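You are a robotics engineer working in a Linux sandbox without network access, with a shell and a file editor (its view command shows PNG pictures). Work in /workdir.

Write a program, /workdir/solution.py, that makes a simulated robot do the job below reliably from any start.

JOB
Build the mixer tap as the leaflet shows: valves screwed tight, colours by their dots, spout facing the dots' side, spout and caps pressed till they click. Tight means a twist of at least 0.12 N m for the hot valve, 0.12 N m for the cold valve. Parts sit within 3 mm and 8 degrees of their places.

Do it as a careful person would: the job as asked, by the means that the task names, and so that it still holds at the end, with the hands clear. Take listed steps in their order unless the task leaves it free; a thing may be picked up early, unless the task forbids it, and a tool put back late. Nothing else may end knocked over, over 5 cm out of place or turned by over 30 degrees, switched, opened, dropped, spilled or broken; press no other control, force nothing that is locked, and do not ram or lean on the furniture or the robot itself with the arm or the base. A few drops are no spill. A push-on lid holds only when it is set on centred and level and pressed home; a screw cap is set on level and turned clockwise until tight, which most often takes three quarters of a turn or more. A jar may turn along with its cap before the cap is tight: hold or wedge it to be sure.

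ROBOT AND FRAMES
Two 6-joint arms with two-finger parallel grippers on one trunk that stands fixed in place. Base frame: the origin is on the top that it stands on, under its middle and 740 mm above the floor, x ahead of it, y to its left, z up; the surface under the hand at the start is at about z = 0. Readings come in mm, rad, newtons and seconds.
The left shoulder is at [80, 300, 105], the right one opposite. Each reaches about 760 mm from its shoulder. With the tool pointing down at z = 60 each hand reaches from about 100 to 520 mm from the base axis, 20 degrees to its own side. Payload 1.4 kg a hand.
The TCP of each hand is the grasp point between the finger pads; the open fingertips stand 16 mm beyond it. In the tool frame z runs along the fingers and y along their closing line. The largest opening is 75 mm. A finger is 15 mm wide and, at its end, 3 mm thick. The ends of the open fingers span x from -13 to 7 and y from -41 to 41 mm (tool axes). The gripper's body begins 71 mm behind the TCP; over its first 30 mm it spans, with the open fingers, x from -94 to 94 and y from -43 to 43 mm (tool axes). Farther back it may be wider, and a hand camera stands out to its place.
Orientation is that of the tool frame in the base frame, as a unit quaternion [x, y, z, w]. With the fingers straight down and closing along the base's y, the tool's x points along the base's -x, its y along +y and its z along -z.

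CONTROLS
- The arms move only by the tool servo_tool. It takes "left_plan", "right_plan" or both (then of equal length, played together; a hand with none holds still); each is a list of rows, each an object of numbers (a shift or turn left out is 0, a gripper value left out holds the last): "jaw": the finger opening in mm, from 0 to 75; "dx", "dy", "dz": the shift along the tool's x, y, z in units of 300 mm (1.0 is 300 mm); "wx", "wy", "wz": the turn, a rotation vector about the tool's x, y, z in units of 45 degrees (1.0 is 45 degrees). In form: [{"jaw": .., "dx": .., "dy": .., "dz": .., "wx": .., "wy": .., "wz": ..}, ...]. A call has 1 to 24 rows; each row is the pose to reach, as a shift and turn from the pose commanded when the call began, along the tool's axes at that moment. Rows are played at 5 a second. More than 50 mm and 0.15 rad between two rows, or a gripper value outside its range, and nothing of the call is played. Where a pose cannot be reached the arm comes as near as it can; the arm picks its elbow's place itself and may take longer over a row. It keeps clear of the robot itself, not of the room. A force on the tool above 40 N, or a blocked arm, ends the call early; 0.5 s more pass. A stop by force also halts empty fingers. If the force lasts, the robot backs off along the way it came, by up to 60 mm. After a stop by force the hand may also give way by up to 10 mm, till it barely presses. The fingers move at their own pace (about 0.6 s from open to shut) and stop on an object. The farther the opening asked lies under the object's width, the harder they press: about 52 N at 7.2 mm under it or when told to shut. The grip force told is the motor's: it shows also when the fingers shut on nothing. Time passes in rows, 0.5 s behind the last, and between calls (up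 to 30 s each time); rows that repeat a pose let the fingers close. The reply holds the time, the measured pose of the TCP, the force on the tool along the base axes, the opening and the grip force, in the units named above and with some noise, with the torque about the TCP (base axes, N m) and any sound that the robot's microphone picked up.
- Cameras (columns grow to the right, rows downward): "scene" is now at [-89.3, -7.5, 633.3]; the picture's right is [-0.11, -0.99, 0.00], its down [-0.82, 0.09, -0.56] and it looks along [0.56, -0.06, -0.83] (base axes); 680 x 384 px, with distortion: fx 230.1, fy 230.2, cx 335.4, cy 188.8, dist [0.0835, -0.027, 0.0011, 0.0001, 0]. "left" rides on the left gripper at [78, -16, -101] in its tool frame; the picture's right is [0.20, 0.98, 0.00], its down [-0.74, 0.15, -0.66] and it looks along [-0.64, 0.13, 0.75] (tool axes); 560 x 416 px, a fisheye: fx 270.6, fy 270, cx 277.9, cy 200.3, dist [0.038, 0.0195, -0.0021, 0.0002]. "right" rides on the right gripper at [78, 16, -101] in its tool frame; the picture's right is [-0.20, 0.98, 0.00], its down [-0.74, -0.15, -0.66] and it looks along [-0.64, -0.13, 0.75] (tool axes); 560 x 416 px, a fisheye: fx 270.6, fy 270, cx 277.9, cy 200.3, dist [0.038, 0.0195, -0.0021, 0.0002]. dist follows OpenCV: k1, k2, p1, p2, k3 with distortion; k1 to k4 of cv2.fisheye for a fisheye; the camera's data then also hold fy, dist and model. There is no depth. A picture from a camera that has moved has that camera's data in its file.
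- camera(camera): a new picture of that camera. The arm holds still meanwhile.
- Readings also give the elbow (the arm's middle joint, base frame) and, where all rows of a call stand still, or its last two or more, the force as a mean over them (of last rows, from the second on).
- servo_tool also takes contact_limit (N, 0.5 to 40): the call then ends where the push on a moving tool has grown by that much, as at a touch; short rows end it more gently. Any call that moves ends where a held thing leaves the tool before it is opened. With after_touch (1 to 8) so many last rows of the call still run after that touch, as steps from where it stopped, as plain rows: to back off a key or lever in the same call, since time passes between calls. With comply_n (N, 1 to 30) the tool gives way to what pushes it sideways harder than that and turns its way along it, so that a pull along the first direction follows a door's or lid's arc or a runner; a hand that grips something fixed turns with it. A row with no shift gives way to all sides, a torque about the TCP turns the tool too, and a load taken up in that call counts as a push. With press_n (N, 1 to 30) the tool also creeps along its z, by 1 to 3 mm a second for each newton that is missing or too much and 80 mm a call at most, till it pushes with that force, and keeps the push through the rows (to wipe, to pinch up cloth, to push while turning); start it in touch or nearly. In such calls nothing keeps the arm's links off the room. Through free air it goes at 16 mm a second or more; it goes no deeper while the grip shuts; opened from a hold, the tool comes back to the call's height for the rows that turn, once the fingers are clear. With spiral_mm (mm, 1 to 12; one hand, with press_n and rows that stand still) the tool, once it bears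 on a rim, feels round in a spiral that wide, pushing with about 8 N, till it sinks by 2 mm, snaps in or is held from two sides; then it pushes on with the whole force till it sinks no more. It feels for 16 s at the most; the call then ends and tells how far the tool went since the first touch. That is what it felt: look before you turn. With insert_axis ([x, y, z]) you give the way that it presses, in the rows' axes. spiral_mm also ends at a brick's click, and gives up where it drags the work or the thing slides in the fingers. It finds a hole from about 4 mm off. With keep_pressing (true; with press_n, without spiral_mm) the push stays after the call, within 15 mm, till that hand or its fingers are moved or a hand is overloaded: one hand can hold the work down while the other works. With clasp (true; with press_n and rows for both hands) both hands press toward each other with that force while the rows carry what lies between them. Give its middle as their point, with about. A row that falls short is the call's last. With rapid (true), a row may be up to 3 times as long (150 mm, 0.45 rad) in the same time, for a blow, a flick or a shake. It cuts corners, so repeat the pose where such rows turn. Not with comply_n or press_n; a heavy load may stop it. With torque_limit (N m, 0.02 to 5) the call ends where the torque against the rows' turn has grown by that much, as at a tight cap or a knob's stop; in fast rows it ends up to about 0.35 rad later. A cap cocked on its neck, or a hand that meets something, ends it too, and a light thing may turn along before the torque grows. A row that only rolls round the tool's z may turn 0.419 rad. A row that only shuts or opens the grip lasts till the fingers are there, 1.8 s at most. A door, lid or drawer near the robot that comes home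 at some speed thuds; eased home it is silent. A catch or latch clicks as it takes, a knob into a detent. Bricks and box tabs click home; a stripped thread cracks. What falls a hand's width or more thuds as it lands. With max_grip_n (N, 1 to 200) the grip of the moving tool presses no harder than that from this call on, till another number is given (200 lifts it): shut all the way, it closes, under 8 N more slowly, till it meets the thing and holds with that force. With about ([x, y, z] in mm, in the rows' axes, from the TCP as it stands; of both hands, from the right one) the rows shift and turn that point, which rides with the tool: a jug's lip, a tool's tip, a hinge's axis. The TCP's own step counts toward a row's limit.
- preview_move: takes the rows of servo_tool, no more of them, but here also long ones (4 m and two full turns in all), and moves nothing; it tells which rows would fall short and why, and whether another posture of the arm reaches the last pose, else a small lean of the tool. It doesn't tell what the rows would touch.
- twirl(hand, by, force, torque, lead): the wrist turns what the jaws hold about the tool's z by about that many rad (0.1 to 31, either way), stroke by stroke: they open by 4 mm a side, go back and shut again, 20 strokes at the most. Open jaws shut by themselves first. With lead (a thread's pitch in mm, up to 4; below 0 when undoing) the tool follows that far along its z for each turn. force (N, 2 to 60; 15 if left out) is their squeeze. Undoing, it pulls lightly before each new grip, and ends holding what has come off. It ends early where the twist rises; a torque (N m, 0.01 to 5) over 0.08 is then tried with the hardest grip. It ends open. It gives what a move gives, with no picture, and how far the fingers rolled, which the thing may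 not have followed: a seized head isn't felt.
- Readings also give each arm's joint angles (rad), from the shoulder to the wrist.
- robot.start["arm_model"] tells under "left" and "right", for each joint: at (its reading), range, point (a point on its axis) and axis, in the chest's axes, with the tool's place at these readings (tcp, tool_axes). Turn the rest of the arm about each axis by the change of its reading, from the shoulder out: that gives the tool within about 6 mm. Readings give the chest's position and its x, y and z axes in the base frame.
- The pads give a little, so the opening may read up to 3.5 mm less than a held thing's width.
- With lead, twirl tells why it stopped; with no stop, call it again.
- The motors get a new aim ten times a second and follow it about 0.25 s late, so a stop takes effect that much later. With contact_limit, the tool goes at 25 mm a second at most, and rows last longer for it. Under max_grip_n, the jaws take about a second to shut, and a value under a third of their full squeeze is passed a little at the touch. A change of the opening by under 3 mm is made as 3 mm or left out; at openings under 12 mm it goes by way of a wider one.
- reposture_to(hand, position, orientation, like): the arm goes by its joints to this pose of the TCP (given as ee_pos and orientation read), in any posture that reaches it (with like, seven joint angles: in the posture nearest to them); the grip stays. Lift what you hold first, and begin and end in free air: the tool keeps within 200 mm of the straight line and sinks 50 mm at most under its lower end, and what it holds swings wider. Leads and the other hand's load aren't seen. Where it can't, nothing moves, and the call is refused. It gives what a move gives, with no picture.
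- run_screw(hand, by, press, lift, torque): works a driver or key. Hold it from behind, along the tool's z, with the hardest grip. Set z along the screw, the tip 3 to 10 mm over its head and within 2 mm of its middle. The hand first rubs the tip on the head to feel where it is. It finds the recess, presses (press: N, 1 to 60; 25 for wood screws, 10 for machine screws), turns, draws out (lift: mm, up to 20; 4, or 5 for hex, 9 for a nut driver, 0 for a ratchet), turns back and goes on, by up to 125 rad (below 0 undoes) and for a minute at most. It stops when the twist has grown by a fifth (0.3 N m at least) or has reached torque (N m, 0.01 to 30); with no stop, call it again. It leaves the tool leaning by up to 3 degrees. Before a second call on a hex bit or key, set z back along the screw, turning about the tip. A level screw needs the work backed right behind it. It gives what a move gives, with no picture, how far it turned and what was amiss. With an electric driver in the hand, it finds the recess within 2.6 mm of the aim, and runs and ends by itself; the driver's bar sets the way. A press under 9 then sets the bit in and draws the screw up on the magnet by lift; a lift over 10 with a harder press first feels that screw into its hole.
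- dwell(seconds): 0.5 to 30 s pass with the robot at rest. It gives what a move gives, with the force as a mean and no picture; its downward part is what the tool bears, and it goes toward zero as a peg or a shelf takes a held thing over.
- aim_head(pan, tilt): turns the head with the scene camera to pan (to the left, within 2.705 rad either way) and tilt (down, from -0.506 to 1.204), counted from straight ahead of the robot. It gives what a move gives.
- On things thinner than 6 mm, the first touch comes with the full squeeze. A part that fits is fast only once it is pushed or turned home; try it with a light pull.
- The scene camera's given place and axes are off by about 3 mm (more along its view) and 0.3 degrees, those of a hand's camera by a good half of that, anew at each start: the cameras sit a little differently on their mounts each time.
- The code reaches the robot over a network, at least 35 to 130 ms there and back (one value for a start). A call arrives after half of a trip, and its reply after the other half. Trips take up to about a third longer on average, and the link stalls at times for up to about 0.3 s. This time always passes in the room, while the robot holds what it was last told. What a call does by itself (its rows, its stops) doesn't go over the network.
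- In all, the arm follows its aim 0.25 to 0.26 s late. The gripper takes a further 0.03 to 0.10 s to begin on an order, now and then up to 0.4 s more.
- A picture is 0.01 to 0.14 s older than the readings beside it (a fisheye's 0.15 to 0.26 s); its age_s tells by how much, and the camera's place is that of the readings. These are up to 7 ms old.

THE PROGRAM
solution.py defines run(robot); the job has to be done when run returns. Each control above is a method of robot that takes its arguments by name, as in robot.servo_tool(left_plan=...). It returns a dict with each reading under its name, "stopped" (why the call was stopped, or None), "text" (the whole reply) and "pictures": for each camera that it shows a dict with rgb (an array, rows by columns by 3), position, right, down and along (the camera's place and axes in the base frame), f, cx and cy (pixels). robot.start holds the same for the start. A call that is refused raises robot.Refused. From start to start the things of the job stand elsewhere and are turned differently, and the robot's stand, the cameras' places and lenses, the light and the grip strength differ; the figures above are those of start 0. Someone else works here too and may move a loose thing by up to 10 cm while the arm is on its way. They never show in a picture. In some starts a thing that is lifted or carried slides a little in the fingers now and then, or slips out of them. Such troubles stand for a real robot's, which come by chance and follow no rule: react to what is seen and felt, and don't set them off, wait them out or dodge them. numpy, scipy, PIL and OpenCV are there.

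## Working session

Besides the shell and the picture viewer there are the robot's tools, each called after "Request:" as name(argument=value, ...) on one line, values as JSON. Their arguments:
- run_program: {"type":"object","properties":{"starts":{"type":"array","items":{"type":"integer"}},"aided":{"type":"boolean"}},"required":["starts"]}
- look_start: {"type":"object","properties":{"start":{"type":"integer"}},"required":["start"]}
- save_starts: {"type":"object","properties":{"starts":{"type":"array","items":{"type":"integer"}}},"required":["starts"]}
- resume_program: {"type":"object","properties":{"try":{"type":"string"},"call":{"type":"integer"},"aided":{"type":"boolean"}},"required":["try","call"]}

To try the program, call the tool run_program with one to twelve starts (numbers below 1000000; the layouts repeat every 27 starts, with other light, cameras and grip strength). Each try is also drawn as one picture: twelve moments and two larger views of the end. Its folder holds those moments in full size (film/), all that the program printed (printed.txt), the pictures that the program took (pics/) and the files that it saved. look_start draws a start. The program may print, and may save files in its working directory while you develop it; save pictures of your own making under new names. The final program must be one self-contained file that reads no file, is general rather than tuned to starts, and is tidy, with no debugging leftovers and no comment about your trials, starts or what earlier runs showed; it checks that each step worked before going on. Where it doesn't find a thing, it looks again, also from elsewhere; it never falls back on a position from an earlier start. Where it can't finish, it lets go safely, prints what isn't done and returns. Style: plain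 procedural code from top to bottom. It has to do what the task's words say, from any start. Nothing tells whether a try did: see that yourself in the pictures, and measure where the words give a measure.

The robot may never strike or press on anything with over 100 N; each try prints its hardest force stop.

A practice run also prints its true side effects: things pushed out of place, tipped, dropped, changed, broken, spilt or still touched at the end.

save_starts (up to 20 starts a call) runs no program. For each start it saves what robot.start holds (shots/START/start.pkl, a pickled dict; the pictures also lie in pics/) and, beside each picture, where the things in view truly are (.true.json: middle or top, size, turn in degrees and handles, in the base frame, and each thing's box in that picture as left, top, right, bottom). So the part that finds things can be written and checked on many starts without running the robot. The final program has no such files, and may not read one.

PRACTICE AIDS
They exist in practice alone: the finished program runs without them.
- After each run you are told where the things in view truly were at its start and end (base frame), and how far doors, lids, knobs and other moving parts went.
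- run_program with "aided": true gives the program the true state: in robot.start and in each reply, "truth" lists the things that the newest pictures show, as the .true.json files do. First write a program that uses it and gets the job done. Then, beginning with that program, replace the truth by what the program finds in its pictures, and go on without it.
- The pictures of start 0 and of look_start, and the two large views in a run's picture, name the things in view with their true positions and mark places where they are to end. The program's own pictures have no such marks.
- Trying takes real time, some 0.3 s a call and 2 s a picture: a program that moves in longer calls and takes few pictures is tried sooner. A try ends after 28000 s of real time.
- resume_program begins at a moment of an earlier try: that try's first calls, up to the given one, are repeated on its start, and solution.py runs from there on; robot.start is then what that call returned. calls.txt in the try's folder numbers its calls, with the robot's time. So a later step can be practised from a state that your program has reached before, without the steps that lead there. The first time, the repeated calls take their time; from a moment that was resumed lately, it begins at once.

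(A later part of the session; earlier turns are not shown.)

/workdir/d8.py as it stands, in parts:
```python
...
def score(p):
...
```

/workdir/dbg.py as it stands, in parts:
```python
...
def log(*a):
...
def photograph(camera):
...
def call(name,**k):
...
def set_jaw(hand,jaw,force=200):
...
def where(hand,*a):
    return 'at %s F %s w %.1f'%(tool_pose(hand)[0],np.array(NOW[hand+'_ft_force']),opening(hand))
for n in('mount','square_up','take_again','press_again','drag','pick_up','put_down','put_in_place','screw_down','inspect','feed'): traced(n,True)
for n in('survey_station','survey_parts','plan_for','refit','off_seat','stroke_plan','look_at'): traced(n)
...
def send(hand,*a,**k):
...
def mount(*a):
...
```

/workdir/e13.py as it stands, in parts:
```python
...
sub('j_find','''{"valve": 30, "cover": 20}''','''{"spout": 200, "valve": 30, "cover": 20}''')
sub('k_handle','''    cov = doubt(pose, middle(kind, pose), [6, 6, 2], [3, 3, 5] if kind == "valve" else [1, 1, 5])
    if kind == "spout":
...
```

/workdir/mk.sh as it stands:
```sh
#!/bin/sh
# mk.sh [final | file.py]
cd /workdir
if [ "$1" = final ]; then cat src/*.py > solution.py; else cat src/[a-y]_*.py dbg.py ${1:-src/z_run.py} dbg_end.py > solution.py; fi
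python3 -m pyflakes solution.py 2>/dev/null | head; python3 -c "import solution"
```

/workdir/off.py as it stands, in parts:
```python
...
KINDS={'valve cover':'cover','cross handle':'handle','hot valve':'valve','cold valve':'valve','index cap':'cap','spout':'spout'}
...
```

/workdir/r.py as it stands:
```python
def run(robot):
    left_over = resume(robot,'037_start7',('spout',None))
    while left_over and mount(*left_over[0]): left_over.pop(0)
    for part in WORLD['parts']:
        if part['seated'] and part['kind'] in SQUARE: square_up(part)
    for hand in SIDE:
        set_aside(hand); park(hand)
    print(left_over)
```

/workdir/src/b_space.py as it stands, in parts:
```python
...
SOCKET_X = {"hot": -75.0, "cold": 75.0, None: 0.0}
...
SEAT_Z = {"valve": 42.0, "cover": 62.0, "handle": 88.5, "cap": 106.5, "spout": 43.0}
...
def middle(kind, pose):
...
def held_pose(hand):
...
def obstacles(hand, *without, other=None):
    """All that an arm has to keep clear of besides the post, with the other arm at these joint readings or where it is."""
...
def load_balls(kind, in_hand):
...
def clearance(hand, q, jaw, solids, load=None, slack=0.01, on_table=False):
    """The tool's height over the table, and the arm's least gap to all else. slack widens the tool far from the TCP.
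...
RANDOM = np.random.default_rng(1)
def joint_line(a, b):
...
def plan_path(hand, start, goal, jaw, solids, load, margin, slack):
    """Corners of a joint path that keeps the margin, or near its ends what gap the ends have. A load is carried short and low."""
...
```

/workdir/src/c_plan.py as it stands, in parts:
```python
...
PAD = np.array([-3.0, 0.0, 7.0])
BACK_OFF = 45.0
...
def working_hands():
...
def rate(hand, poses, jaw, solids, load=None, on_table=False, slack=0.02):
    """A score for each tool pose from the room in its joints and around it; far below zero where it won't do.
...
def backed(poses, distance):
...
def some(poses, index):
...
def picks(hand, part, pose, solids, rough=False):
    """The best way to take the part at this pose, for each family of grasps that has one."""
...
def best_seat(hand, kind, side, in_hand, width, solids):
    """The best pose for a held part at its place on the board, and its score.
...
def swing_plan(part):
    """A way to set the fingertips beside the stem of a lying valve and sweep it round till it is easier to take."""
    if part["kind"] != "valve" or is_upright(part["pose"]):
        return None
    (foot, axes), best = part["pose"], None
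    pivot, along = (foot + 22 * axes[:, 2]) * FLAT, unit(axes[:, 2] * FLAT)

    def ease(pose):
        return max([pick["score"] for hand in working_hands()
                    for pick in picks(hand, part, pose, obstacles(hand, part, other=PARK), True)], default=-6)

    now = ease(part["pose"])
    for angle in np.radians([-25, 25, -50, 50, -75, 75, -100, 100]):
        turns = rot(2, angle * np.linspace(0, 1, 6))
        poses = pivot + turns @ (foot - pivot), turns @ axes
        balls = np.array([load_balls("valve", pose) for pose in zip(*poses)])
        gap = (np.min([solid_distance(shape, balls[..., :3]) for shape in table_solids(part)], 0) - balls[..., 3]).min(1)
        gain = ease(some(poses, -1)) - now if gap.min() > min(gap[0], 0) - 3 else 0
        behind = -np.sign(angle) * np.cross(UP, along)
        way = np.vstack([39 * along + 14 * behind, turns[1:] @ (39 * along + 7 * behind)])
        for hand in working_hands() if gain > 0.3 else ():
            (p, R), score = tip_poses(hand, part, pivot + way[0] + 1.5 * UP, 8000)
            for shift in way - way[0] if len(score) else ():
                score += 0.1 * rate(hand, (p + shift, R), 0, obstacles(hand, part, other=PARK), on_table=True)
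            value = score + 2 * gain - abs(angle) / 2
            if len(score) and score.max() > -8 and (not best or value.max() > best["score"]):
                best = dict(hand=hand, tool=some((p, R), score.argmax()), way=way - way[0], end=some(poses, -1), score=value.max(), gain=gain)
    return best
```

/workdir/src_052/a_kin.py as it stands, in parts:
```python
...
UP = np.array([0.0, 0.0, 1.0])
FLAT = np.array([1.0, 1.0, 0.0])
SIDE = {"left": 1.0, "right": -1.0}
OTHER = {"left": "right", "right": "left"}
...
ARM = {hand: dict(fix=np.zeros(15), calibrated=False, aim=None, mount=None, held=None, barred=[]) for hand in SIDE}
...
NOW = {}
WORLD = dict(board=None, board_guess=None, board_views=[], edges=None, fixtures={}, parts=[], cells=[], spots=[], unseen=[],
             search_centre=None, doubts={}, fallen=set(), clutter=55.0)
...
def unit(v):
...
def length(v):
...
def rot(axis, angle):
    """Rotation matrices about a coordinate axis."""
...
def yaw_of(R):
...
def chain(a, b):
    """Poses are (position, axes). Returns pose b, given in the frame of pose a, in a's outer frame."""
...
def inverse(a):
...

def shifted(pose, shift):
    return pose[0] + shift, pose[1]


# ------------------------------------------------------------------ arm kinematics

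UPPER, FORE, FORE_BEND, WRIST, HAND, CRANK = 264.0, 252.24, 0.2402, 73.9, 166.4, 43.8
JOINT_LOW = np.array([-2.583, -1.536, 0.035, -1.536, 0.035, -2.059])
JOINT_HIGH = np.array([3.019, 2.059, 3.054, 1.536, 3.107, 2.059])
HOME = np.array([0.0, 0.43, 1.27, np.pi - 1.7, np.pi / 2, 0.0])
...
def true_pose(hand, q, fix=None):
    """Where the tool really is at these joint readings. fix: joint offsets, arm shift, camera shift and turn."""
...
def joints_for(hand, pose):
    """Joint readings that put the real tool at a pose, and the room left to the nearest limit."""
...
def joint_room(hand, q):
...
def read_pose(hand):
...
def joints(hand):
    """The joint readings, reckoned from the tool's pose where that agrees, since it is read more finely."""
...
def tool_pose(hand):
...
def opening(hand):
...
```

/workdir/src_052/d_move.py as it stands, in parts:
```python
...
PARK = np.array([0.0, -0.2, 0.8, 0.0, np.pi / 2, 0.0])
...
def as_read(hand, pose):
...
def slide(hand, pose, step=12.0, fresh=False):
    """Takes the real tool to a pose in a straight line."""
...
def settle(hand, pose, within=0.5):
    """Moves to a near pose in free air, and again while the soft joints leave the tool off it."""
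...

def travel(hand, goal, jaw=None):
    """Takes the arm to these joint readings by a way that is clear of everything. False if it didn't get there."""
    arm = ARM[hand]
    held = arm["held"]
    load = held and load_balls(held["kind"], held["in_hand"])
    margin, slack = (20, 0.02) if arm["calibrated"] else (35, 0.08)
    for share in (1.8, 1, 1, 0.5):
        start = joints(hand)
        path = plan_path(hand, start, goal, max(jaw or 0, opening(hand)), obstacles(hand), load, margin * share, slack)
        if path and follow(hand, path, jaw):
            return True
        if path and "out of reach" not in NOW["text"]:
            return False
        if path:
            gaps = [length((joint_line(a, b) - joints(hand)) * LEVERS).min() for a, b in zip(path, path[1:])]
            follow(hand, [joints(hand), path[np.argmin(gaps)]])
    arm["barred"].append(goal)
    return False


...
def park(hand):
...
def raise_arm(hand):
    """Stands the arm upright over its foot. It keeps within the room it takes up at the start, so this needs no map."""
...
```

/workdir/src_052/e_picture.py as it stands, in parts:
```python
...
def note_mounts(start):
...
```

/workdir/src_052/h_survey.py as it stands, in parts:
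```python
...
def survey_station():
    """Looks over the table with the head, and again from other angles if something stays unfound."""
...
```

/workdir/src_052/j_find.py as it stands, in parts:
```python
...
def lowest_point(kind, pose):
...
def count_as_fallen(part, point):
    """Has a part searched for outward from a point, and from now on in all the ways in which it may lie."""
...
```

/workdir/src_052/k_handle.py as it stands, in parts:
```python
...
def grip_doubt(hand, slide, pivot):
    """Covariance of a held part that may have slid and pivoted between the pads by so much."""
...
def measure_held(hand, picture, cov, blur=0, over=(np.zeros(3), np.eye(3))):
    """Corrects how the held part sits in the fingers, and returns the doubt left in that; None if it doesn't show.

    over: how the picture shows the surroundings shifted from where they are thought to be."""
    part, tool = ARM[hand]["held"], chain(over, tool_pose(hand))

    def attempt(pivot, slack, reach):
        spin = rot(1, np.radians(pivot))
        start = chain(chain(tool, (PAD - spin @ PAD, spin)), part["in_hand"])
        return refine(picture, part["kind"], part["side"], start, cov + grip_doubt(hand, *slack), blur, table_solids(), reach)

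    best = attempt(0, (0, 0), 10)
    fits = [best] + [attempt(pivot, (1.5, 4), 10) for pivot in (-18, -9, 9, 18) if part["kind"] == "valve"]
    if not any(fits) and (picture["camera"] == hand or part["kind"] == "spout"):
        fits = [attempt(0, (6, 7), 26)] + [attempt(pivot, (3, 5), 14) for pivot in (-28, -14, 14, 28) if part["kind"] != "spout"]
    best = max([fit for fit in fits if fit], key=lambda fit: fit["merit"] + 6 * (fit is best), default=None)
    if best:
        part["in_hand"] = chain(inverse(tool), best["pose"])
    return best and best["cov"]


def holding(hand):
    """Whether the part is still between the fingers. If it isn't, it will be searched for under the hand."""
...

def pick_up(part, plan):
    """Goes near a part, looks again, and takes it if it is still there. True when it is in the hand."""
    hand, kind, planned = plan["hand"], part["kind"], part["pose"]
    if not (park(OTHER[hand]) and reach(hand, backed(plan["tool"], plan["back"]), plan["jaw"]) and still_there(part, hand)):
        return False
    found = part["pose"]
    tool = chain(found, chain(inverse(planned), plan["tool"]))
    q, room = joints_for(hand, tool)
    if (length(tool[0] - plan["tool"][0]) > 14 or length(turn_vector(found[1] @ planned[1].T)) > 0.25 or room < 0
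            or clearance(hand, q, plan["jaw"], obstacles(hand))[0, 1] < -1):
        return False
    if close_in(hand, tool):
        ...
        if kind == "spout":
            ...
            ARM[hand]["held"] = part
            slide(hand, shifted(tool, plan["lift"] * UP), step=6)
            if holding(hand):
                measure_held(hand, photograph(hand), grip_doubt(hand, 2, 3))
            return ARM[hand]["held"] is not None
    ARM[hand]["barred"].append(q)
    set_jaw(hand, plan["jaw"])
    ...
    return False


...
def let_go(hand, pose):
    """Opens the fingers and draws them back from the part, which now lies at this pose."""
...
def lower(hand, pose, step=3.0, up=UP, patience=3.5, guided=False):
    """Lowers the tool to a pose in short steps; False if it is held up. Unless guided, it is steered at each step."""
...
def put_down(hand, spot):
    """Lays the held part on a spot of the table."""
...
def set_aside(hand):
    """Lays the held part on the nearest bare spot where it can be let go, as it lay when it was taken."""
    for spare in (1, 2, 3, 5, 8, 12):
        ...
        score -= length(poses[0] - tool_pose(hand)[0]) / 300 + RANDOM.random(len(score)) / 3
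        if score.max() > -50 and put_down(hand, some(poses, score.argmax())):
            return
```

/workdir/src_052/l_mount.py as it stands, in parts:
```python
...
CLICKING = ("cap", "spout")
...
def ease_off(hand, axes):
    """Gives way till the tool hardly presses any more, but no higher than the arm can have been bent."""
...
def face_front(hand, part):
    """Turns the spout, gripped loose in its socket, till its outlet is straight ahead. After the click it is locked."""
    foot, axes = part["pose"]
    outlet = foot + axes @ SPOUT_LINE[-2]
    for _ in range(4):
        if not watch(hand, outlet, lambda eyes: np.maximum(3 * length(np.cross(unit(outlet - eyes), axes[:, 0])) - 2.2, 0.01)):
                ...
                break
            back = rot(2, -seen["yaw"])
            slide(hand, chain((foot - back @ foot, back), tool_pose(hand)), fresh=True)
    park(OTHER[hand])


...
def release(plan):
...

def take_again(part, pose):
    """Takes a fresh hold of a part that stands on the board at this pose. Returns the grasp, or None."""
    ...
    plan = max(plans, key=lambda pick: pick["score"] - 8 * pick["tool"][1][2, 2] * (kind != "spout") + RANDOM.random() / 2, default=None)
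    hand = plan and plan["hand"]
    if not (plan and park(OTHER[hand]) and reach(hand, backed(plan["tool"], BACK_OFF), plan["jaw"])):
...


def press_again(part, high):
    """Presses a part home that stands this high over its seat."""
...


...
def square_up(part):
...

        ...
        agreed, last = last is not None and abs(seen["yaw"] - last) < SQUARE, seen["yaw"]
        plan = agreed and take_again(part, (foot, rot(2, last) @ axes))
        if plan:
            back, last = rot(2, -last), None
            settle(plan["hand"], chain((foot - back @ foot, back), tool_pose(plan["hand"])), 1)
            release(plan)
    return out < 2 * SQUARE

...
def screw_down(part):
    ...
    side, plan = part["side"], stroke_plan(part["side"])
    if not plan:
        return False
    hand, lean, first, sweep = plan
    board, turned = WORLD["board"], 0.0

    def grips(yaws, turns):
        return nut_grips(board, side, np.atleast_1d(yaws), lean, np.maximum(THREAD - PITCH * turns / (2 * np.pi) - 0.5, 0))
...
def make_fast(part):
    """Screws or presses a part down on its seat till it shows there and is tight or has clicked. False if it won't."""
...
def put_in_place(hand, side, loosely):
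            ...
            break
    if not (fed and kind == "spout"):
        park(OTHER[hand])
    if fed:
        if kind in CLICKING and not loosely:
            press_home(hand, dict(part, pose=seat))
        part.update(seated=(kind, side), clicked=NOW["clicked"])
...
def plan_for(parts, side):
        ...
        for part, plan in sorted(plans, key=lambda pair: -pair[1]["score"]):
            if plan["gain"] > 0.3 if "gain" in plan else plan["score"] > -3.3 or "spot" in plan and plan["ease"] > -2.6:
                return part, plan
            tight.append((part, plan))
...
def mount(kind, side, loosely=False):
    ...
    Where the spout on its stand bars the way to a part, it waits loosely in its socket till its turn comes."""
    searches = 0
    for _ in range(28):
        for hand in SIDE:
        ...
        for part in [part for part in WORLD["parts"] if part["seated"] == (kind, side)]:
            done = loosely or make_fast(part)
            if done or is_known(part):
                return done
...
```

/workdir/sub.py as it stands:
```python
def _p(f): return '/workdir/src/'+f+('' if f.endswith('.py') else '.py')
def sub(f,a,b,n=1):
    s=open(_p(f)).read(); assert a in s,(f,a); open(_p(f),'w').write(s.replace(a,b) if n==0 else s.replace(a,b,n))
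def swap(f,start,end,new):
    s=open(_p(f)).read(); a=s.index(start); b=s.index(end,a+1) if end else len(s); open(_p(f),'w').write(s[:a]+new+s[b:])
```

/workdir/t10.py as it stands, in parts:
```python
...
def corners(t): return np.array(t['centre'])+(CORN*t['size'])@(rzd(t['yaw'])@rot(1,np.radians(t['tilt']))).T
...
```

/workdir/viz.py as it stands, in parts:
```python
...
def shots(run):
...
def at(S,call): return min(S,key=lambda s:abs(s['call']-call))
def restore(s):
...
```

```bash
cd /workdir; cat > t9.py <<'E'
from viz import *
S=shots('052_start24'); s=at(S,710); pic=restore(s); h='right'; part=ARM[h]['held']; measure_held(h,pic,grip_doubt(h,2,3))
load=load_balls('spout',part['in_hand']); sol=obstacles(h)
print(joints(h),clearance(h,joints(h),opening(h),sol,load,0.02),joint_room(h,joints(h)))
for d in ((0,0,20),(0,0,50),(0,0,100)):
    q,r=joints_for(h,shifted(tool_pose(h),np.array(d))); print(d,r,clearance(h,q,opening(h),sol,load,0.02))
for d in (20,50,100):
    q,r=joints_for(h,backed(tool_pose(h),d)); print(d,r,clearance(h,q,opening(h),sol,load,0.02))
sc,seat=best_seat(h,'spout',None,part['in_hand'],18,sol); print(sc,np.degrees(yaw_of(WORLD['board'][1].T@seat[1])))
goal=chain((seat[0]*FLAT+71*UP,seat[1]),inverse(part['in_hand'])); q=joints_for(h,goal)[0]
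for g in (q,PARK):
  for m in (36,20,20,10):
    t=time.process_time(); p=plan_path(h,joints(h),g,18,sol,load,m,0.02); print(m,p and len(p),round(time.process_time()-t,1))
E
python3 t9.py
```

```text
[1.   0.68 1.31 0.62 1.85 0.49] [[  7.86 -15.4 ]] 0.49318456479502887
(0, 0, 20) 0.46502525745205675 [[ 27.86 -23.61]]
(0, 0, 50) 0.41374488587096164 [[ 57.86 -23.03]]
(0, 0, 100) 0.29399756354018647 [[107.86  -2.02]]
20 0.500917054793139 [[ 24.82 -22.85]]
50 0.5060600822724355 [[ 50.27 -21.62]]
100 0.49758897486529313 [[92.68  3.9 ]]
-100.35 0.0
36 None 5.1
20 None 5.3
20 None 5.4
10 None 5.2
36 None 4.1
20 None 4.2
20 None 4.2
10 None 4.3
```

```bash
cd /workdir; cat > e.py <<'E'
from sub import *
sub('d_move','''def travel(hand, goal, jaw=None):''','''def back_out(hand, load):
    """Shifts a hand that is in a tight place in the direction that gives it the most room."""
    tool, solids = tool_pose(hand), obstacles(hand)
    now = clearance(hand, joints(hand), opening(hand), solids, load, 0.02)[0]
    shifts = np.linspace(6, 48, 8)[:, None, None] * unit(RANDOM.normal(0.5 * UP, 1, (300, 3)))
    q, room = joints_for(hand, (tool[0] + shifts.reshape(-1, 3), np.tile(tool[1], (shifts.size // 3, 1, 1))))
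    gaps = clearance(hand, q, opening(hand), solids, load, 0.02).reshape(8, -1, 2)
    good = (gaps > np.minimum(now - 1.5, 3)).all((0, 2)) & (room.reshape(8, -1) > 0.01).all(0) & (gaps[-1, :, 1] > now[1] + 3)
    if now.min() < 15 and good.any():
        slide(hand, shifted(tool, shifts[-1, np.where(good, gaps[-1].min(1), -99).argmax()]), step=8, fresh=True)


def travel(hand, goal, jaw=None):''')
sub('d_move','''    for share in (1.8, 1, 1, 0.5):
        start = joints(hand)
        path = plan_path(hand, start, goal, max(jaw or 0, opening(hand)), obstacles(hand), load, margin * share, slack)
''','''    for share in (1.8, 1, 0.9, 0.5):
        path = plan_path(hand, joints(hand), goal, max(jaw or 0, opening(hand)), obstacles(hand), load, margin * share, slack)
        if not path and share == 1:
            back_out(hand, load)
''')
sub('a_kin','''def shifted(pose, shift):
    return pose[0] + shift, pose[1]
''','''def shifted(pose, shift):
    return pose[0] + shift, pose[1]


def swung(pose, pivot, angles):
    """A pose turned about the upright line through a pivot."""
    turns = rot(2, angles)
    return chain((pivot - turns @ pivot, turns), pose)
''')
sub('c_plan','''        turns = rot(2, angle * np.linspace(0, 1, 6))
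        poses = pivot + turns @ (foot - pivot), turns @ axes
''','''        angles = angle * np.linspace(0, 1, 6)
        poses = swung(part["pose"], pivot, angles)
''')
sub('c_plan','turns[1:] @ (39','rot(2, angles[1:]) @ (39')
sub('k_handle','''    def attempt(pivot, slack, reach):
        spin = rot(1, np.radians(pivot))
        start = chain(chain(tool, (PAD - spin @ PAD, spin)), part["in_hand"])
''','''    def attempt(pivot, slack, reach, sunk=0):
        spin = rot(1, np.radians(pivot))
        start = shifted(chain(chain(tool, (PAD - spin @ PAD, spin)), part["in_hand"]), -sunk * UP)
''')
sub('k_handle','''if part["kind"] == "valve"]
    if not any''','''if part["kind"] == "valve"]
    fits += [attempt(0, (2, 3), 10, sunk) for sunk in (7, 14, 21) if part["kind"] in ("valve", "spout") and picture["camera"] == hand]
    if not any''')
sub('k_handle','''            slide(hand, shifted(tool, plan["lift"] * UP), step=6)
            if holding(hand):
                measure_held(hand, photograph(hand), grip_doubt(hand, 2, 3))
            return ARM[hand]["held"] is not None
''','''            return lift(hand, shifted(tool, plan["lift"] * UP))
''')
sub('k_handle','''def pick_up(part, plan):''','''def lift(hand, tool):
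    """Raises the gripped part with the tool going to this pose, and higher where it sags or slides. True if it is held."""
    high = middle(ARM[hand]["held"]["kind"], chain(tool, ARM[hand]["held"]["in_hand"]))[2]
    for _ in range(3):
        slide(hand, tool, step=6)
        if not holding(hand):
            return False
        measure_held(hand, photograph(hand), grip_doubt(hand, 2, 3))
        short = high - middle(ARM[hand]["held"]["kind"], held_pose(hand))[2]
        tool = shifted(tool, short * UP)
        if short < 10 or joints_for(hand, tool)[1] < 0:
            break
    return True


def pick_up(part, plan):''')
sub('k_handle','''    """Lays the held part on the nearest bare spot where it can be let go, as it lay when it was taken."""''',
 '''    """Lays the held part on a bare spot nearby as it lay when it was taken, or failing that right under the hand."""''')
sub('k_handle','''        if score.max() > -50 and put_down(hand, some(poses, score.argmax())):
            return
''','''        if len(score) and score.max() > -50 and put_down(hand, some(poses, score.argmax())):
            return
    if holding(hand):
        part, axes = ARM[hand]["held"], read_pose(hand)[1]
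        lower(hand, shifted(tool_pose(hand), -lowest_point(part["kind"], held_pose(hand))[2] * UP))
        ease_off(hand, axes)
        let_go(hand, held_pose(hand))
        count_as_fallen(part, part["pose"][0])
''')
sub('l_mount','''            back = rot(2, -seen["yaw"])
            slide(hand, chain((foot - back @ foot, back), tool_pose(hand)), fresh=True)
''','''            slide(hand, swung(tool_pose(hand), foot, -seen["yaw"]), fresh=True)
''')
swap('l_mount','def take_again(','    hand = plan and plan["hand"]','''def on_axis(in_hand):
    """Whether a grip lies on the part's own axis, so that a push goes straight down it."""
    return length(inverse(in_hand)[0] * FLAT) < 18


def share_of_turn(pick, foot, angle, solids):
    """How much of a turn about a part's foot the arm can make with this grasp, and still let go."""
    tools = swung(pick["tool"], foot, angle * np.arange(1, 13) / 12)
    ratings = [rate(pick["hand"], way, pick["jaw"], solids) for way in (tools, backed(tools, BACK_OFF))]
    return np.cumprod(np.min(ratings, 0) > -50).mean()


def take_again(part, pose, angle=0.0):
    """Grips a part that stands on the board at this pose, to turn it by an angle or else to press it. Returns the grasp, or None."""
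    kind, plans = part["kind"], []
    for hand in working_hands():
        solids = obstacles(hand, part, other=PARK)
        plans += [dict(pick, share=share_of_turn(pick, pose[0], angle, solids) if angle else float(on_axis(pick["in_hand"])))
                  for pick in picks(hand, part, pose, solids)]
    plan = max((pick for pick in plans if pick["share"]), default=None,
               key=lambda pick: pick["score"] + 8 * pick["share"] - 8 * pick["tool"][1][2, 2] * (kind != "spout") + RANDOM.random() / 2)
''')
sub('l_mount','''def press_again(part, high):''','''def turn_by(part, pose, angle):
    """Turns a part that stands on the board at this pose by as much of an angle as one stroke allows. Returns that much."""
    plan = take_again(part, pose, angle)
    if not plan:
        return 0.0
    hand, angle = plan["hand"], angle * plan["share"]
    tool = tool_pose(hand)
    tools = swung(tool, chain(tool, plan["in_hand"])[0], np.linspace(0, angle, int(abs(angle) / 0.1) + 2)[1:])
    if send(hand, [as_read(hand, step) for step in zip(*tools)], fresh=True):
        settle(hand, some(tools, -1), 1)
    gone = yaw_of(tool_pose(hand)[1] @ tool[1].T)
    release(plan)
    return gone


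def off_front(pose):
    """The turn that would make the spout face the dots' side."""
    return yaw_of(WORLD["board"][1] @ pose[1].T)


def turn_to_front(part):
    """Turns the spout, while it is loose in its socket, stroke by stroke till it about faces the dots' side."""
    for _ in range(6):
        pose = part["pose"]
        if abs(off_front(pose)) < 0.1:
            part["pose"] = pose[0], WORLD["board"][1]
            return True
        if not part["clicked"]:
            part["pose"] = swung(pose, pose[0], turn_by(part, shifted(pose, 4 * UP), off_front(pose)))
    return False


def press_again(part, high):''')
sub('l_mount','''        plan = agreed and take_again(part, (foot, rot(2, last) @ axes))
        if plan:
            back, last = rot(2, -last), None
            settle(plan["hand"], chain((foot - back @ foot, back), tool_pose(plan["hand"])), 1)
            release(plan)
''','''        if agreed and turn_by(part, swung(part["pose"], foot, last), -last):
            last = None
''')
sub('l_mount','''    foot, axes = part["pose"]
    last, out = None, 0
''','''    foot, last, out = part["pose"][0], None, 0
''')
sub('l_mount','''    if not (fed and kind == "spout"):
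        park(OTHER[hand])
    if fed:
        if kind in CLICKING and not loosely:
''','''    press = fed and not loosely and (kind == "cap" or kind == "spout" and on_axis(part["in_hand"]) and abs(off_front(seat)) < 0.1)
    if not (press and kind == "spout"):
        park(OTHER[hand])
    if fed:
        if press:
''')
sub('l_mount','''            if plan["gain"] > 0.3 if "gain" in plan else plan["score"] > -3.3 or "spot" in plan and plan["ease"] > -2.6:
''','''            easy = plan["score"] > -3.3 or "spot" in plan and plan["ease"] > -2.6 or part["kind"] == "spout"
            if plan["gain"] > 0.3 if "gain" in plan else easy:
''')
sub('l_mount','''            done = loosely or make_fast(part)
''','''            done = (kind != "spout" or turn_to_front(part)) and (loosely or make_fast(part))
''')
sub('l_mount','''    searches = 0
''','''    searches, dead_ends = 0, 0
''')
sub('l_mount','''        if not plan:
            for part in parts:
''','''        if not plan:
            dead_ends += 1
            if dead_ends > 8:
                return False
            for part in parts:
''')
E
python3 e.py; cat > stress.py <<'E'
DROPS={}
_follow=follow
def follow(hand,corners,jaw=None):
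    held=ARM[hand]['held']
    if held and 'feed' in TRUTH['tag'] and DROPS.get(held['kind']) and length(true_pose(hand,corners[-1])[0]-tool_pose(hand)[0])>90:
        DROPS[held['kind']]-=1; Q=np.vstack([joint_line(a,b) for a,b in zip(corners,corners[1:])]); k=int(len(Q)*DROPS['rng'].uniform(0.1,0.7))
        n=np.cumsum([len(joint_line(a,b)) for a,b in zip(corners,corners[1:])])
        _follow(hand,corners[:1+int((n<k).sum())]+[Q[k]]); log('DROP',held['kind'],held_pose(hand)[0]); set_jaw(hand,min(75,opening(hand)+25)); call('dwell',seconds=1)
        return False
    return _follow(hand,corners,jaw)
_survey_parts=survey_parts
def survey_parts():
    r=_survey_parts(); DROPS.update(WHAT,rng=np.random.default_rng(int(abs(tool_pose('left')[0][0]+tool_pose('right')[0][1])*100))); return r
E
cat > sp2.py <<'E'
WHAT=dict(spout=1)
def run(robot):
    NOW.update(robot.start, robot=robot)
    note_mounts(robot.start)
    for hand in SIDE: raise_arm(hand)
    if not (survey_station() and survey_parts()): return
    for side in ('hot','cold'):
        for kind in ('cover','handle','cap'): WORLD['parts'].append(dict(kind=kind,side=side if kind=='cap' else None,seated=(kind,side),range=0,pose=chain(WORLD['board'],(np.array([SOCKET_X[side],0,SEAT_Z[kind]]),np.eye(3)))))
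    print(mount('spout',None))
    for hand in SIDE: set_aside(hand); park(hand)
E
cat stress.py sp2.py > r.py; sed -i "s/'take_again','press_again'/'take_again','turn_by','back_out','press_again'/" dbg.py; ./mk.sh r.py; python3 t2.py | tail -24
```

```text
050_start15 610 cap False tilt 1 -> 1 [(0, array([-3.,  1., -0.]))]
050_start21 585 handle False tilt 1 -> 1 [(0, array([-8.,  2.,  2.]))]
050_start21 838 cap False tilt 1 -> 1 [(1, array([-4.,  2.,  0.]))]
050_start9 430 handle True tilt 1 -> 9 [(0, array([-3., -7., -2.]))]
051_start11 136 valve False tilt 100 -> 100 [(98, array([-1., -0.,  1.]))]
051_start24 126 valve False tilt 99 -> 99 [(96, array([ 4., -2.,  0.]))]
051_start26 685 cap False tilt 0 -> 0 [(1, array([-1.,  4., -3.]))]
051_start26 709 cap True tilt 0 -> 1 [(0, array([-1.,  1.,  0.]))]
051_start27 90 valve False tilt 97 -> 97 [(81, array([ 7., -6.,  3.])), (98, array([ 48.,  70., -14.]))]
051_start27 93 valve False tilt 99 -> 99 [(82, array([ 7., -9.,  4.])), (98, array([ 92.,   6., -32.]))]
051_start27 473 handle True tilt 1 -> 27 [(24, array([ 0., -6.,  1.]))]
051_start27 477 handle True tilt 1 -> 27 [(24, array([-2.,  0., -1.]))]
051_start27 486 handle True tilt 0 -> 28 [(24, array([-2.,  2., -0.]))]
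051_start27 502 handle True tilt 2 -> 26 [(19, array([-3.,  5.,  1.]))]
051_start37 151 valve True tilt 0 -> 1 [(0, array([-0., -1., 17.]))]
051_start37 300 valve False tilt 1 -> 1 [(0, array([-1.,  0.,  1.]))]
051_start4 178 valve False tilt 0 -> 0 [(1, array([-3., -2.,  0.]))]
051_start4 191 valve False tilt 1 -> 1 [(4, array([-3., -2., -0.]))]
051_start4 195 valve False tilt 4 -> 4 [(6, array([-2., -1., -1.]))]
051_start43 132 valve False tilt 94 -> 94 [(97, array([-1.,  3., -1.]))]
051_start43 225 valve False tilt 99 -> 99 [(101, array([-3.,  2., -5.]))]
051_start46 735 spout True tilt 1 -> 3 []
```

```bash
cd /workdir; cat > t2b.py <<'E'
from viz import *
n=0
for d in sorted(glob.glob('runs/05[12]*')):
    run=d[5:]; S=shots(run)
    for s in S:
        hand=s['camera']
        if hand not in SIDE or not s['arm'][hand]['held'] or s['arm'][hand]['held']['kind'] not in('valve','spout'): continue
        if not s['tag'].endswith('pick_up') and s['call']%3: continue
        pic=restore(s); part=ARM[hand]['held']; k=part['kind']; z0=middle(k,held_pose(hand))[2]
        r=measure_held(hand,pic,grip_doubt(hand,2,3)); p=held_pose(hand); c=p[0]+p[1]@([0,-43,80.5] if k=='spout' else [0,0,35]); z1=middle(k,p)[2]
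        T=[(np.array(t['centre'])-c).round(0) for t in NOW.get('truth',[]) if KINDS.get(t['name'])==k and length(np.array(t['centre'])-c)<40]; n+=1
        if T and (abs(T[0][2])>6 or abs(z1-z0)>5): print(run,s['call'],k,s['tag'][-8:],r is not None,'moved %.0f'%(z1-z0),'left',T)
print(n)
E
(SRC=src_052 python3 t2b.py > o1.txt & python3 t2b.py > o2.txt; wait); cat o1.txt; echo; cat o2.txt
```

```text
051_start26 206 valve /pick_up True moved 4 left [array([ 1., -3., -7.])]
051_start3 228 valve ace/feed True moved -1 left [array([-2.,  2.,  7.])]
052_start0 633 spout /pick_up True moved -4 left [array([  0.,   4., -11.])]
052_start1 104 valve /pick_up True moved -6 left [array([ 2., -1.,  7.])]
052_start1 108 valve put_down True moved -0 left [array([-2.,  3.,  7.])]
264

051_start24 324 valve ace/feed True moved -12 left [array([-2.,  1., 11.])]
051_start26 206 valve /pick_up True moved 4 left [array([ 1., -3., -7.])]
051_start26 210 valve put_down True moved -5 left [array([1., 1., 0.])]
051_start3 228 valve ace/feed True moved -1 left [array([-2.,  2.,  7.])]
051_start46 735 spout ace/feed True moved -18 left [array([-4., -3., 13.])]
052_start0 633 spout /pick_up True moved -19 left [array([0., 0., 4.])]
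052_start1 104 valve /pick_up True moved -6 left [array([ 2., -1.,  7.])]
052_start1 108 valve put_down True moved -0 left [array([-2.,  3.,  7.])]
052_start24 264 valve ace/feed True moved -6 left [array([-2., -1.,  5.])]
052_start4 168 valve ace/feed True moved -6 left [array([-0., -1.,  7.])]
264
```

```bash
cd /workdir; cat > t2c.py <<'E'
from viz import *
_refine=refine; F=[]
def refine(*a):
    r=_refine(*a); F.append(r); return r
for run,c in (('051_start24',324),('051_start26',210),('051_start46',735),('052_start0',633),('052_start24',264),('052_start4',168),('052_start1',786)):
    s=at(shots(run),c); hand=s['camera']; pic=restore(s); F.clear(); z=held_pose(hand)[0][2]
    measure_held(hand,pic,grip_doubt(hand,2,3))
    print(run,c,[f and '%.0f/%.2f/%.0f dz%.0f'%(f['merit'],f['share'],f['support'],f['pose'][0][2]-z) for f in F])
E
python3 t2c.py
```

```text
051_start24 324 []
051_start26 210 []
051_start46 735 []
052_start0 633 []
052_start24 264 []
052_start4 168 []
052_start1 786 []
```

```bash
cd /workdir; sed -i 's/^for run,c in/import off; off.refine=refine\nfor run,c in/' t2c.py; python3 t2c.py
```

```text
051_start24 324 ['14/0.48/54 dz-0', '2/0.37/53 dz2', '17/0.49/60 dz0', '13/0.47/53 dz-0', None, '19/0.53/60 dz-8', '25/0.58/66 dz-12', '13/0.50/54 dz-18']
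051_start26 210 ['3/0.37/59 dz1', '4/0.39/63 dz-2', '3/0.37/59 dz0', '3/0.37/59 dz1', '4/0.38/61 dz2', '34/0.60/95 dz-5', '2/0.38/59 dz-9', None]
051_start46 735 [None, None, '2/0.37/41 dz-15', '2/0.39/38 dz-18']
052_start0 633 [None, '5/0.40/60 dz-11', '56/0.74/114 dz-19', '42/0.64/96 dz-22']
052_start24 264 ['20/0.53/61 dz-1', None, '22/0.55/64 dz-2', '15/0.49/58 dz-0', '11/0.46/56 dz1', '27/0.59/68 dz-6', '22/0.56/61 dz-11', '1/0.37/32 dz-20']
052_start4 168 ['18/0.50/61 dz-1', None, '14/0.47/60 dz-1', '11/0.45/52 dz1', '5/0.40/48 dz4', '24/0.57/66 dz-6', '16/0.51/60 dz-11', '3/0.40/46 dz-17']
052_start1 786 ['30/0.58/77 dz1', None, None, None]
```

```bash
cd /workdir; cat > e.py <<'E'
from sub import *
sub('k_handle','''    fits += [attempt(0, (2, 3), 10, sunk) for sunk in (7, 14, 21) if part["kind"] in ("valve", "spout") and picture["camera"] == hand]
''','''    slid = [attempt(0, (2, 3), 10, sunk) for sunk in (7, 14, 21) if part["kind"] in ("valve", "spout") and picture["camera"] == hand]
    fits += [dict(fit, merit=fit["merit"] - 18) for fit in slid if fit and fit["merit"] > 18]
''')
E
python3 e.py; ./mk.sh r.py
```

```text
(no output)
```

Request:
run_program(starts=[0,24,1,3,12,16,23,8,19,22], aided=true)

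```text
start 0: the program ran to its end; ended at 524 s after 204 calls; force stops 0; side effects: none; picture: runs/053_start0/film.png
truly, at the start (base frame, mm): valve cover middle [269.0, 278.0, 13.0], turned -43.0 degrees; cross handle middle [773.0, 263.0, 9.0], turned 146.0 degrees; valve cover middle [363.0, 332.0, 13.0], turned 164.0 degrees; cross handle middle [153.0, 114.0, 9.0], turned 32.0 degrees; hot valve middle [514.0, 249.0, 11.0], turned -153.0 degrees; index cap middle [148.0, -147.0, 6.0], turned 49.0 degrees; cold valve middle [562.0, 321.0, 11.0], turned -90.0 degrees; index cap middle [496.0, 410.0, 6.0], turned -43.0 degrees; spout middle [295.0, -69.0, 88.0], turned -135.0 degrees; tap leaflet middle [565.0, 35.0, 133.0], turned -139.0 degrees
truly, at the end (base frame, mm): valve cover middle [269.0, 278.0, 13.0], turned -43.0 degrees; cross handle middle [773.0, 263.0, 9.0], turned 146.0 degrees; valve cover middle [363.0, 332.0, 13.0], turned 164.0 degrees; cross handle middle [138.0, 100.0, 9.0], turned 66.0 degrees; hot valve middle [514.0, 249.0, 11.0], turned -153.0 degrees; index cap middle [148.0, -147.0, 6.0], turned 49.0 degrees; cold valve middle [562.0, 321.0, 11.0], turned -90.0 degrees; index cap middle [496.0, 410.0, 6.0], turned -43.0 degrees; spout middle [331.0, 180.0, 123.0], turned -137.0 degrees
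True

start 24: the program ran to its end; ended at 748 s after 277 calls; force stops 0; side effects: none; picture: runs/053_start24/film.png
truly, at the start (base frame, mm): valve cover middle [192.0, 381.0, 13.0], turned 164.0 degrees; cross handle middle [255.0, 542.0, 9.0], turned 3.0 degrees; valve cover middle [126.0, -73.0, 13.0], turned -8.0 degrees; cross handle middle [331.0, 141.0, 9.0], turned 31.0 degrees; hot valve middle [423.0, 371.0, 11.0], turned 29.0 degrees; index cap middle [-66.0, 85.0, 6.0], turned -144.0 degrees; cold valve middle [354.0, 463.0, 11.0], turned 0.0 degrees; index cap middle [444.0, 448.0, 6.0], turned -147.0 degrees; spout middle [189.0, 37.0, 88.0], turned -135.0 degrees; tap leaflet middle [446.0, 2.0, 133.0], turned -139.0 degrees
truly, at the end (base frame, mm): valve cover middle [192.0, 381.0, 13.0], turned 164.0 degrees; cross handle middle [255.0, 542.0, 9.0], turned 3.0 degrees; valve cover middle [126.0, -73.0, 13.0], turned -8.0 degrees; cross handle middle [331.0, 141.0, 9.0], turned 31.0 degrees; hot valve middle [423.0, 371.0, 11.0], turned 29.0 degrees; index cap middle [-66.0, 85.0, 6.0], turned -144.0 degrees; cold valve middle [354.0, 463.0, 11.0], turned 0.0 degrees; index cap middle [444.0, 448.0, 6.0], turned -147.0 degrees; spout middle [224.0, 284.0, 123.0], turned -134.0 degrees
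True

start 1: the program ran to its end; ended at 1060 s after 372 calls; force stops 0; side effects: none; picture: runs/053_start1/film.png
truly, at the start (base frame, mm): valve cover middle [399.0, 325.0, 13.0], turned -24.0 degrees; cross handle middle [599.0, 221.0, 9.0], turned -46.0 degrees; valve cover middle [303.0, -82.0, 13.0], turned -9.0 degrees; cross handle middle [175.0, 197.0, 9.0], turned -112.0 degrees; hot valve middle [396.0, 221.0, 11.0], turned -8.0 degrees; index cap middle [-62.0, -72.0, 6.0], turned 146.0 degrees; cold valve middle [477.0, 367.0, 11.0], turned -41.0 degrees; index cap middle [525.0, 437.0, 6.0], turned -129.0 degrees; spout middle [189.0, -104.0, 88.0], turned -135.0 degrees; tap leaflet middle [565.0, -37.0, 133.0], turned -131.0 degrees
truly, at the end (base frame, mm): valve cover middle [399.0, 325.0, 13.0], turned -24.0 degrees; cross handle middle [599.0, 221.0, 9.0], turned -46.0 degrees; valve cover middle [303.0, -82.0, 13.0], turned -9.0 degrees; cross handle middle [175.0, 197.0, 9.0], turned -112.0 degrees; hot valve middle [396.0, 221.0, 11.0], turned -8.0 degrees; cold valve middle [477.0, 367.0, 11.0], turned -41.0 degrees; index cap middle [525.0, 437.0, 6.0], turned -129.0 degrees; spout middle [224.0, 143.0, 123.0], turned -134.0 degrees
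True

start 3: the program ran to its end; ended at 4198 s after 1072 calls; force stops 5, the hardest at 61 N; side effects: none; picture: runs/053_start3/film.png
truly, at the start (base frame, mm): valve cover middle [266.0, 515.0, 13.0], turned -18.0 degrees; cross handle middle [192.0, 396.0, 9.0], turned -83.0 degrees; valve cover middle [82.0, 38.0, 13.0], turned 178.0 degrees; cross handle middle [324.0, 97.0, 9.0], turned -170.0 degrees; hot valve middle [326.0, 392.0, 11.0], turned -126.0 degrees; index cap middle [14.0, -175.0, 6.0], turned 123.0 degrees; cold valve middle [563.0, 352.0, 11.0], turned -64.0 degrees; index cap middle [588.0, 456.0, 6.0], turned 50.0 degrees; spout middle [189.0, -33.0, 88.0], turned -135.0 degrees; tap leaflet middle [530.0, 37.0, 133.0], turned -145.0 degrees
truly, at the end (base frame, mm): valve cover middle [266.0, 515.0, 13.0], turned -18.0 degrees; cross handle middle [192.0, 396.0, 9.0], turned -83.0 degrees; valve cover middle [82.0, 38.0, 13.0], turned 178.0 degrees; cross handle middle [324.0, 97.0, 9.0], turned -170.0 degrees; hot valve middle [326.0, 392.0, 11.0], turned -126.0 degrees; index cap middle [14.0, -175.0, 6.0], turned 123.0 degrees; cold valve middle [563.0, 352.0, 11.0], turned -64.0 degrees; index cap middle [588.0, 456.0, 6.0], turned 50.0 degrees; spout middle [166.0, 180.0, 31.0], turned 155.0 degrees
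False

start 12: the program ran to its end; ended at 5691 s after 1418 calls; force stops 1, the hardest at 40 N; side effects: mixer spout on the floor; picture: runs/053_start12/film.png
truly, at the start (base frame, mm): valve cover middle [289.0, -366.0, 13.0], turned 125.0 degrees; cross handle middle [249.0, -294.0, 9.0], turned 70.0 degrees; valve cover middle [675.0, -396.0, 13.0], turned -9.0 degrees; cross handle middle [585.0, -509.0, 9.0], turned -111.0 degrees; hot valve middle [323.0, -76.0, 11.0], turned -158.0 degrees; index cap middle [551.0, -689.0, 6.0], turned 60.0 degrees; cold valve middle [402.0, -39.0, 11.0], turned -78.0 degrees; index cap middle [232.0, 134.0, 6.0], turned -170.0 degrees; spout middle [599.0, -306.0, 88.0], turned -45.0 degrees; tap leaflet middle [548.0, 49.0, 133.0], turned -39.0 degrees
truly, at the end (base frame, mm): valve cover middle [291.0, -373.0, 13.0], turned 121.0 degrees; cross handle middle [249.0, -294.0, 9.0], turned 70.0 degrees; valve cover middle [675.0, -396.0, 13.0], turned -9.0 degrees; cross handle middle [585.0, -509.0, 9.0], turned -111.0 degrees; hot valve middle [323.0, -76.0, 11.0], turned -158.0 degrees; index cap middle [551.0, -689.0, 6.0], turned 60.0 degrees; cold valve middle [402.0, -39.0, 11.0], turned -78.0 degrees; index cap middle [232.0, 134.0, 6.0], turned -170.0 degrees
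False

start 16: the program ran to its end; ended at 547 s after 215 calls; force stops 1, the hardest at 42 N; side effects: none; picture: runs/053_start16/film.png
truly, at the start (base frame, mm): valve cover middle [304.0, 135.0, 13.0], turned 114.0 degrees; cross handle middle [195.0, -82.0, 9.0], turned 60.0 degrees; valve cover middle [452.0, -170.0, 13.0], turned -93.0 degrees; cross handle middle [537.0, -182.0, 9.0], turned 174.0 degrees; hot valve middle [234.0, -4.0, 11.0], turned 163.0 degrees; index cap middle [730.0, -6.0, 6.0], turned 115.0 degrees; cold valve middle [177.0, 44.0, 11.0], turned 161.0 degrees; index cap middle [89.0, -43.0, 6.0], turned 135.0 degrees; spout middle [640.0, 107.0, 88.0], turned 0.0 degrees; tap leaflet middle [487.0, 354.0, 133.0], turned 1.0 degrees
truly, at the end (base frame, mm): valve cover middle [304.0, 135.0, 13.0], turned 114.0 degrees; cross handle middle [195.0, -82.0, 9.0], turned 60.0 degrees; valve cover middle [452.0, -170.0, 13.0], turned -93.0 degrees; cross handle middle [537.0, -182.0, 9.0], turned 174.0 degrees; hot valve middle [234.0, -4.0, 11.0], turned 163.0 degrees; index cap middle [730.0, -6.0, 6.0], turned 115.0 degrees; cold valve middle [177.0, 44.0, 11.0], turned 161.0 degrees; index cap middle [89.0, -43.0, 6.0], turned 135.0 degrees; spout middle [439.0, -43.0, 123.0], turned -2.0 degrees
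True

start 23: the program ran to its end; ended at 598 s after 227 calls; force stops 0; side effects: none; picture: runs/053_start23/film.png
truly, at the start (base frame, mm): valve cover middle [139.0, 516.0, 13.0], turned 179.0 degrees; cross handle middle [-33.0, 482.0, 9.0], turned -53.0 degrees; valve cover middle [150.0, -43.0, 13.0], turned 99.0 degrees; cross handle middle [358.0, -25.0, 9.0], turned -117.0 degrees; hot valve middle [364.0, 358.0, 11.0], turned -154.0 degrees; index cap middle [273.0, 12.0, 6.0], turned -137.0 degrees; cold valve middle [399.0, 534.0, 11.0], turned -139.0 degrees; index cap middle [214.0, 589.0, 6.0], turned -88.0 degrees; spout middle [357.0, 110.0, 88.0], turned -90.0 degrees; tap leaflet middle [582.0, 222.0, 133.0], turned -89.0 degrees
truly, at the end (base frame, mm): cross handle middle [-33.0, 482.0, 9.0], turned -53.0 degrees; valve cover middle [150.0, -43.0, 13.0], turned 99.0 degrees; cross handle middle [358.0, -25.0, 9.0], turned -117.0 degrees; hot valve middle [364.0, 358.0, 11.0], turned -154.0 degrees; index cap middle [273.0, 12.0, 6.0], turned -137.0 degrees; cold valve middle [399.0, 534.0, 11.0], turned -139.0 degrees; spout middle [207.0, 313.0, 123.0], turned -94.0 degrees
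True

start 8: the program ran to its end; ended at 561 s after 239 calls; force stops 0; side effects: none; picture: runs/053_start8/film.png
truly, at the start (base frame, mm): valve cover middle [191.0, -62.0, 13.0], turned 42.0 degrees; cross handle middle [114.0, -18.0, 9.0], turned -150.0 degrees; valve cover middle [745.0, -275.0, 13.0], turned 113.0 degrees; cross handle middle [336.0, -363.0, 9.0], turned -33.0 degrees; hot valve middle [354.0, -89.0, 11.0], turned 66.0 degrees; index cap middle [534.0, -511.0, 6.0], turned 28.0 degrees; cold valve middle [297.0, -28.0, 42.0], turned 100.0 degrees; index cap middle [139.0, -81.0, 6.0], turned 37.0 degrees; spout middle [599.0, -306.0, 88.0], turned -45.0 degrees; tap leaflet middle [593.0, -11.0, 133.0], turned -45.0 degrees
truly, at the end (base frame, mm): valve cover middle [191.0, -62.0, 13.0], turned 42.0 degrees; cross handle middle [114.0, -18.0, 9.0], turned -150.0 degrees; valve cover middle [745.0, -275.0, 13.0], turned 113.0 degrees; cross handle middle [336.0, -363.0, 9.0], turned -33.0 degrees; hot valve middle [354.0, -89.0, 11.0], turned 66.0 degrees; index cap middle [534.0, -511.0, 6.0], turned 28.0 degrees; cold valve middle [297.0, -28.0, 42.0], turned 100.0 degrees; index cap middle [139.0, -81.0, 6.0], turned 37.0 degrees; spout middle [339.0, -226.0, 123.0], turned -108.0 degrees
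False

start 19: the program ran to its end; ended at 826 s after 322 calls; force stops 0; side effects: none; picture: runs/053_start19/film.png
truly, at the start (base frame, mm): valve cover middle [240.0, 601.0, 13.0], turned 163.0 degrees; cross handle middle [447.0, 580.0, 9.0], turned 102.0 degrees; valve cover middle [27.0, 119.0, 13.0], turned -149.0 degrees; cross handle middle [213.0, -47.0, 9.0], turned -73.0 degrees; hot valve middle [327.0, 418.0, 11.0], turned 159.0 degrees; index cap middle [374.0, -137.0, 6.0], turned 39.0 degrees; cold valve middle [384.0, 645.0, 11.0], turned 179.0 degrees; index cap middle [287.0, 739.0, 6.0], turned 59.0 degrees; spout middle [357.0, 60.0, 88.0], turned -90.0 degrees; tap leaflet middle [563.0, 303.0, 133.0], turned -87.0 degrees
truly, at the end (base frame, mm): valve cover middle [240.0, 601.0, 13.0], turned 163.0 degrees; cross handle middle [447.0, 580.0, 9.0], turned 102.0 degrees; valve cover middle [27.0, 119.0, 13.0], turned -149.0 degrees; cross handle middle [213.0, -47.0, 9.0], turned -73.0 degrees; hot valve middle [327.0, 418.0, 11.0], turned 159.0 degrees; index cap middle [374.0, -137.0, 6.0], turned 39.0 degrees; cold valve middle [384.0, 645.0, 11.0], turned 179.0 degrees; index cap middle [287.0, 739.0, 6.0], turned 59.0 degrees; spout middle [207.0, 259.0, 123.0], turned -89.0 degrees
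True

start 22: the program ran to its end; ended at 723 s after 262 calls; force stops 0; side effects: none; picture: runs/053_start22/film.png
truly, at the start (base frame, mm): valve cover middle [639.0, 321.0, 13.0], turned 62.0 degrees; cross handle middle [468.0, 494.0, 9.0], turned -2.0 degrees; valve cover middle [160.0, -34.0, 13.0], turned 105.0 degrees; cross handle middle [354.0, -54.0, 9.0], turned -161.0 degrees; hot valve middle [315.0, 275.0, 11.0], turned 111.0 degrees; index cap middle [69.0, -149.0, 6.0], turned 7.0 degrees; cold valve middle [431.0, 318.0, 11.0], turned 84.0 degrees; index cap middle [611.0, 450.0, 6.0], turned -106.0 degrees; spout middle [260.0, -104.0, 88.0], turned -135.0 degrees; tap leaflet middle [593.0, -114.0, 133.0], turned -131.0 degrees
truly, at the end (base frame, mm): valve cover middle [639.0, 321.0, 13.0], turned 62.0 degrees; cross handle middle [468.0, 494.0, 9.0], turned -2.0 degrees; valve cover middle [134.0, -38.0, 13.0], turned 107.0 degrees; cross handle middle [354.0, -54.0, 9.0], turned -161.0 degrees; hot valve middle [315.0, 275.0, 11.0], turned 111.0 degrees; index cap middle [69.0, -149.0, 6.0], turned 7.0 degrees; cold valve middle [431.0, 318.0, 11.0], turned 84.0 degrees; index cap middle [611.0, 450.0, 6.0], turned -106.0 degrees; spout middle [294.0, 143.0, 123.0], turned -134.0 degrees
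True
```

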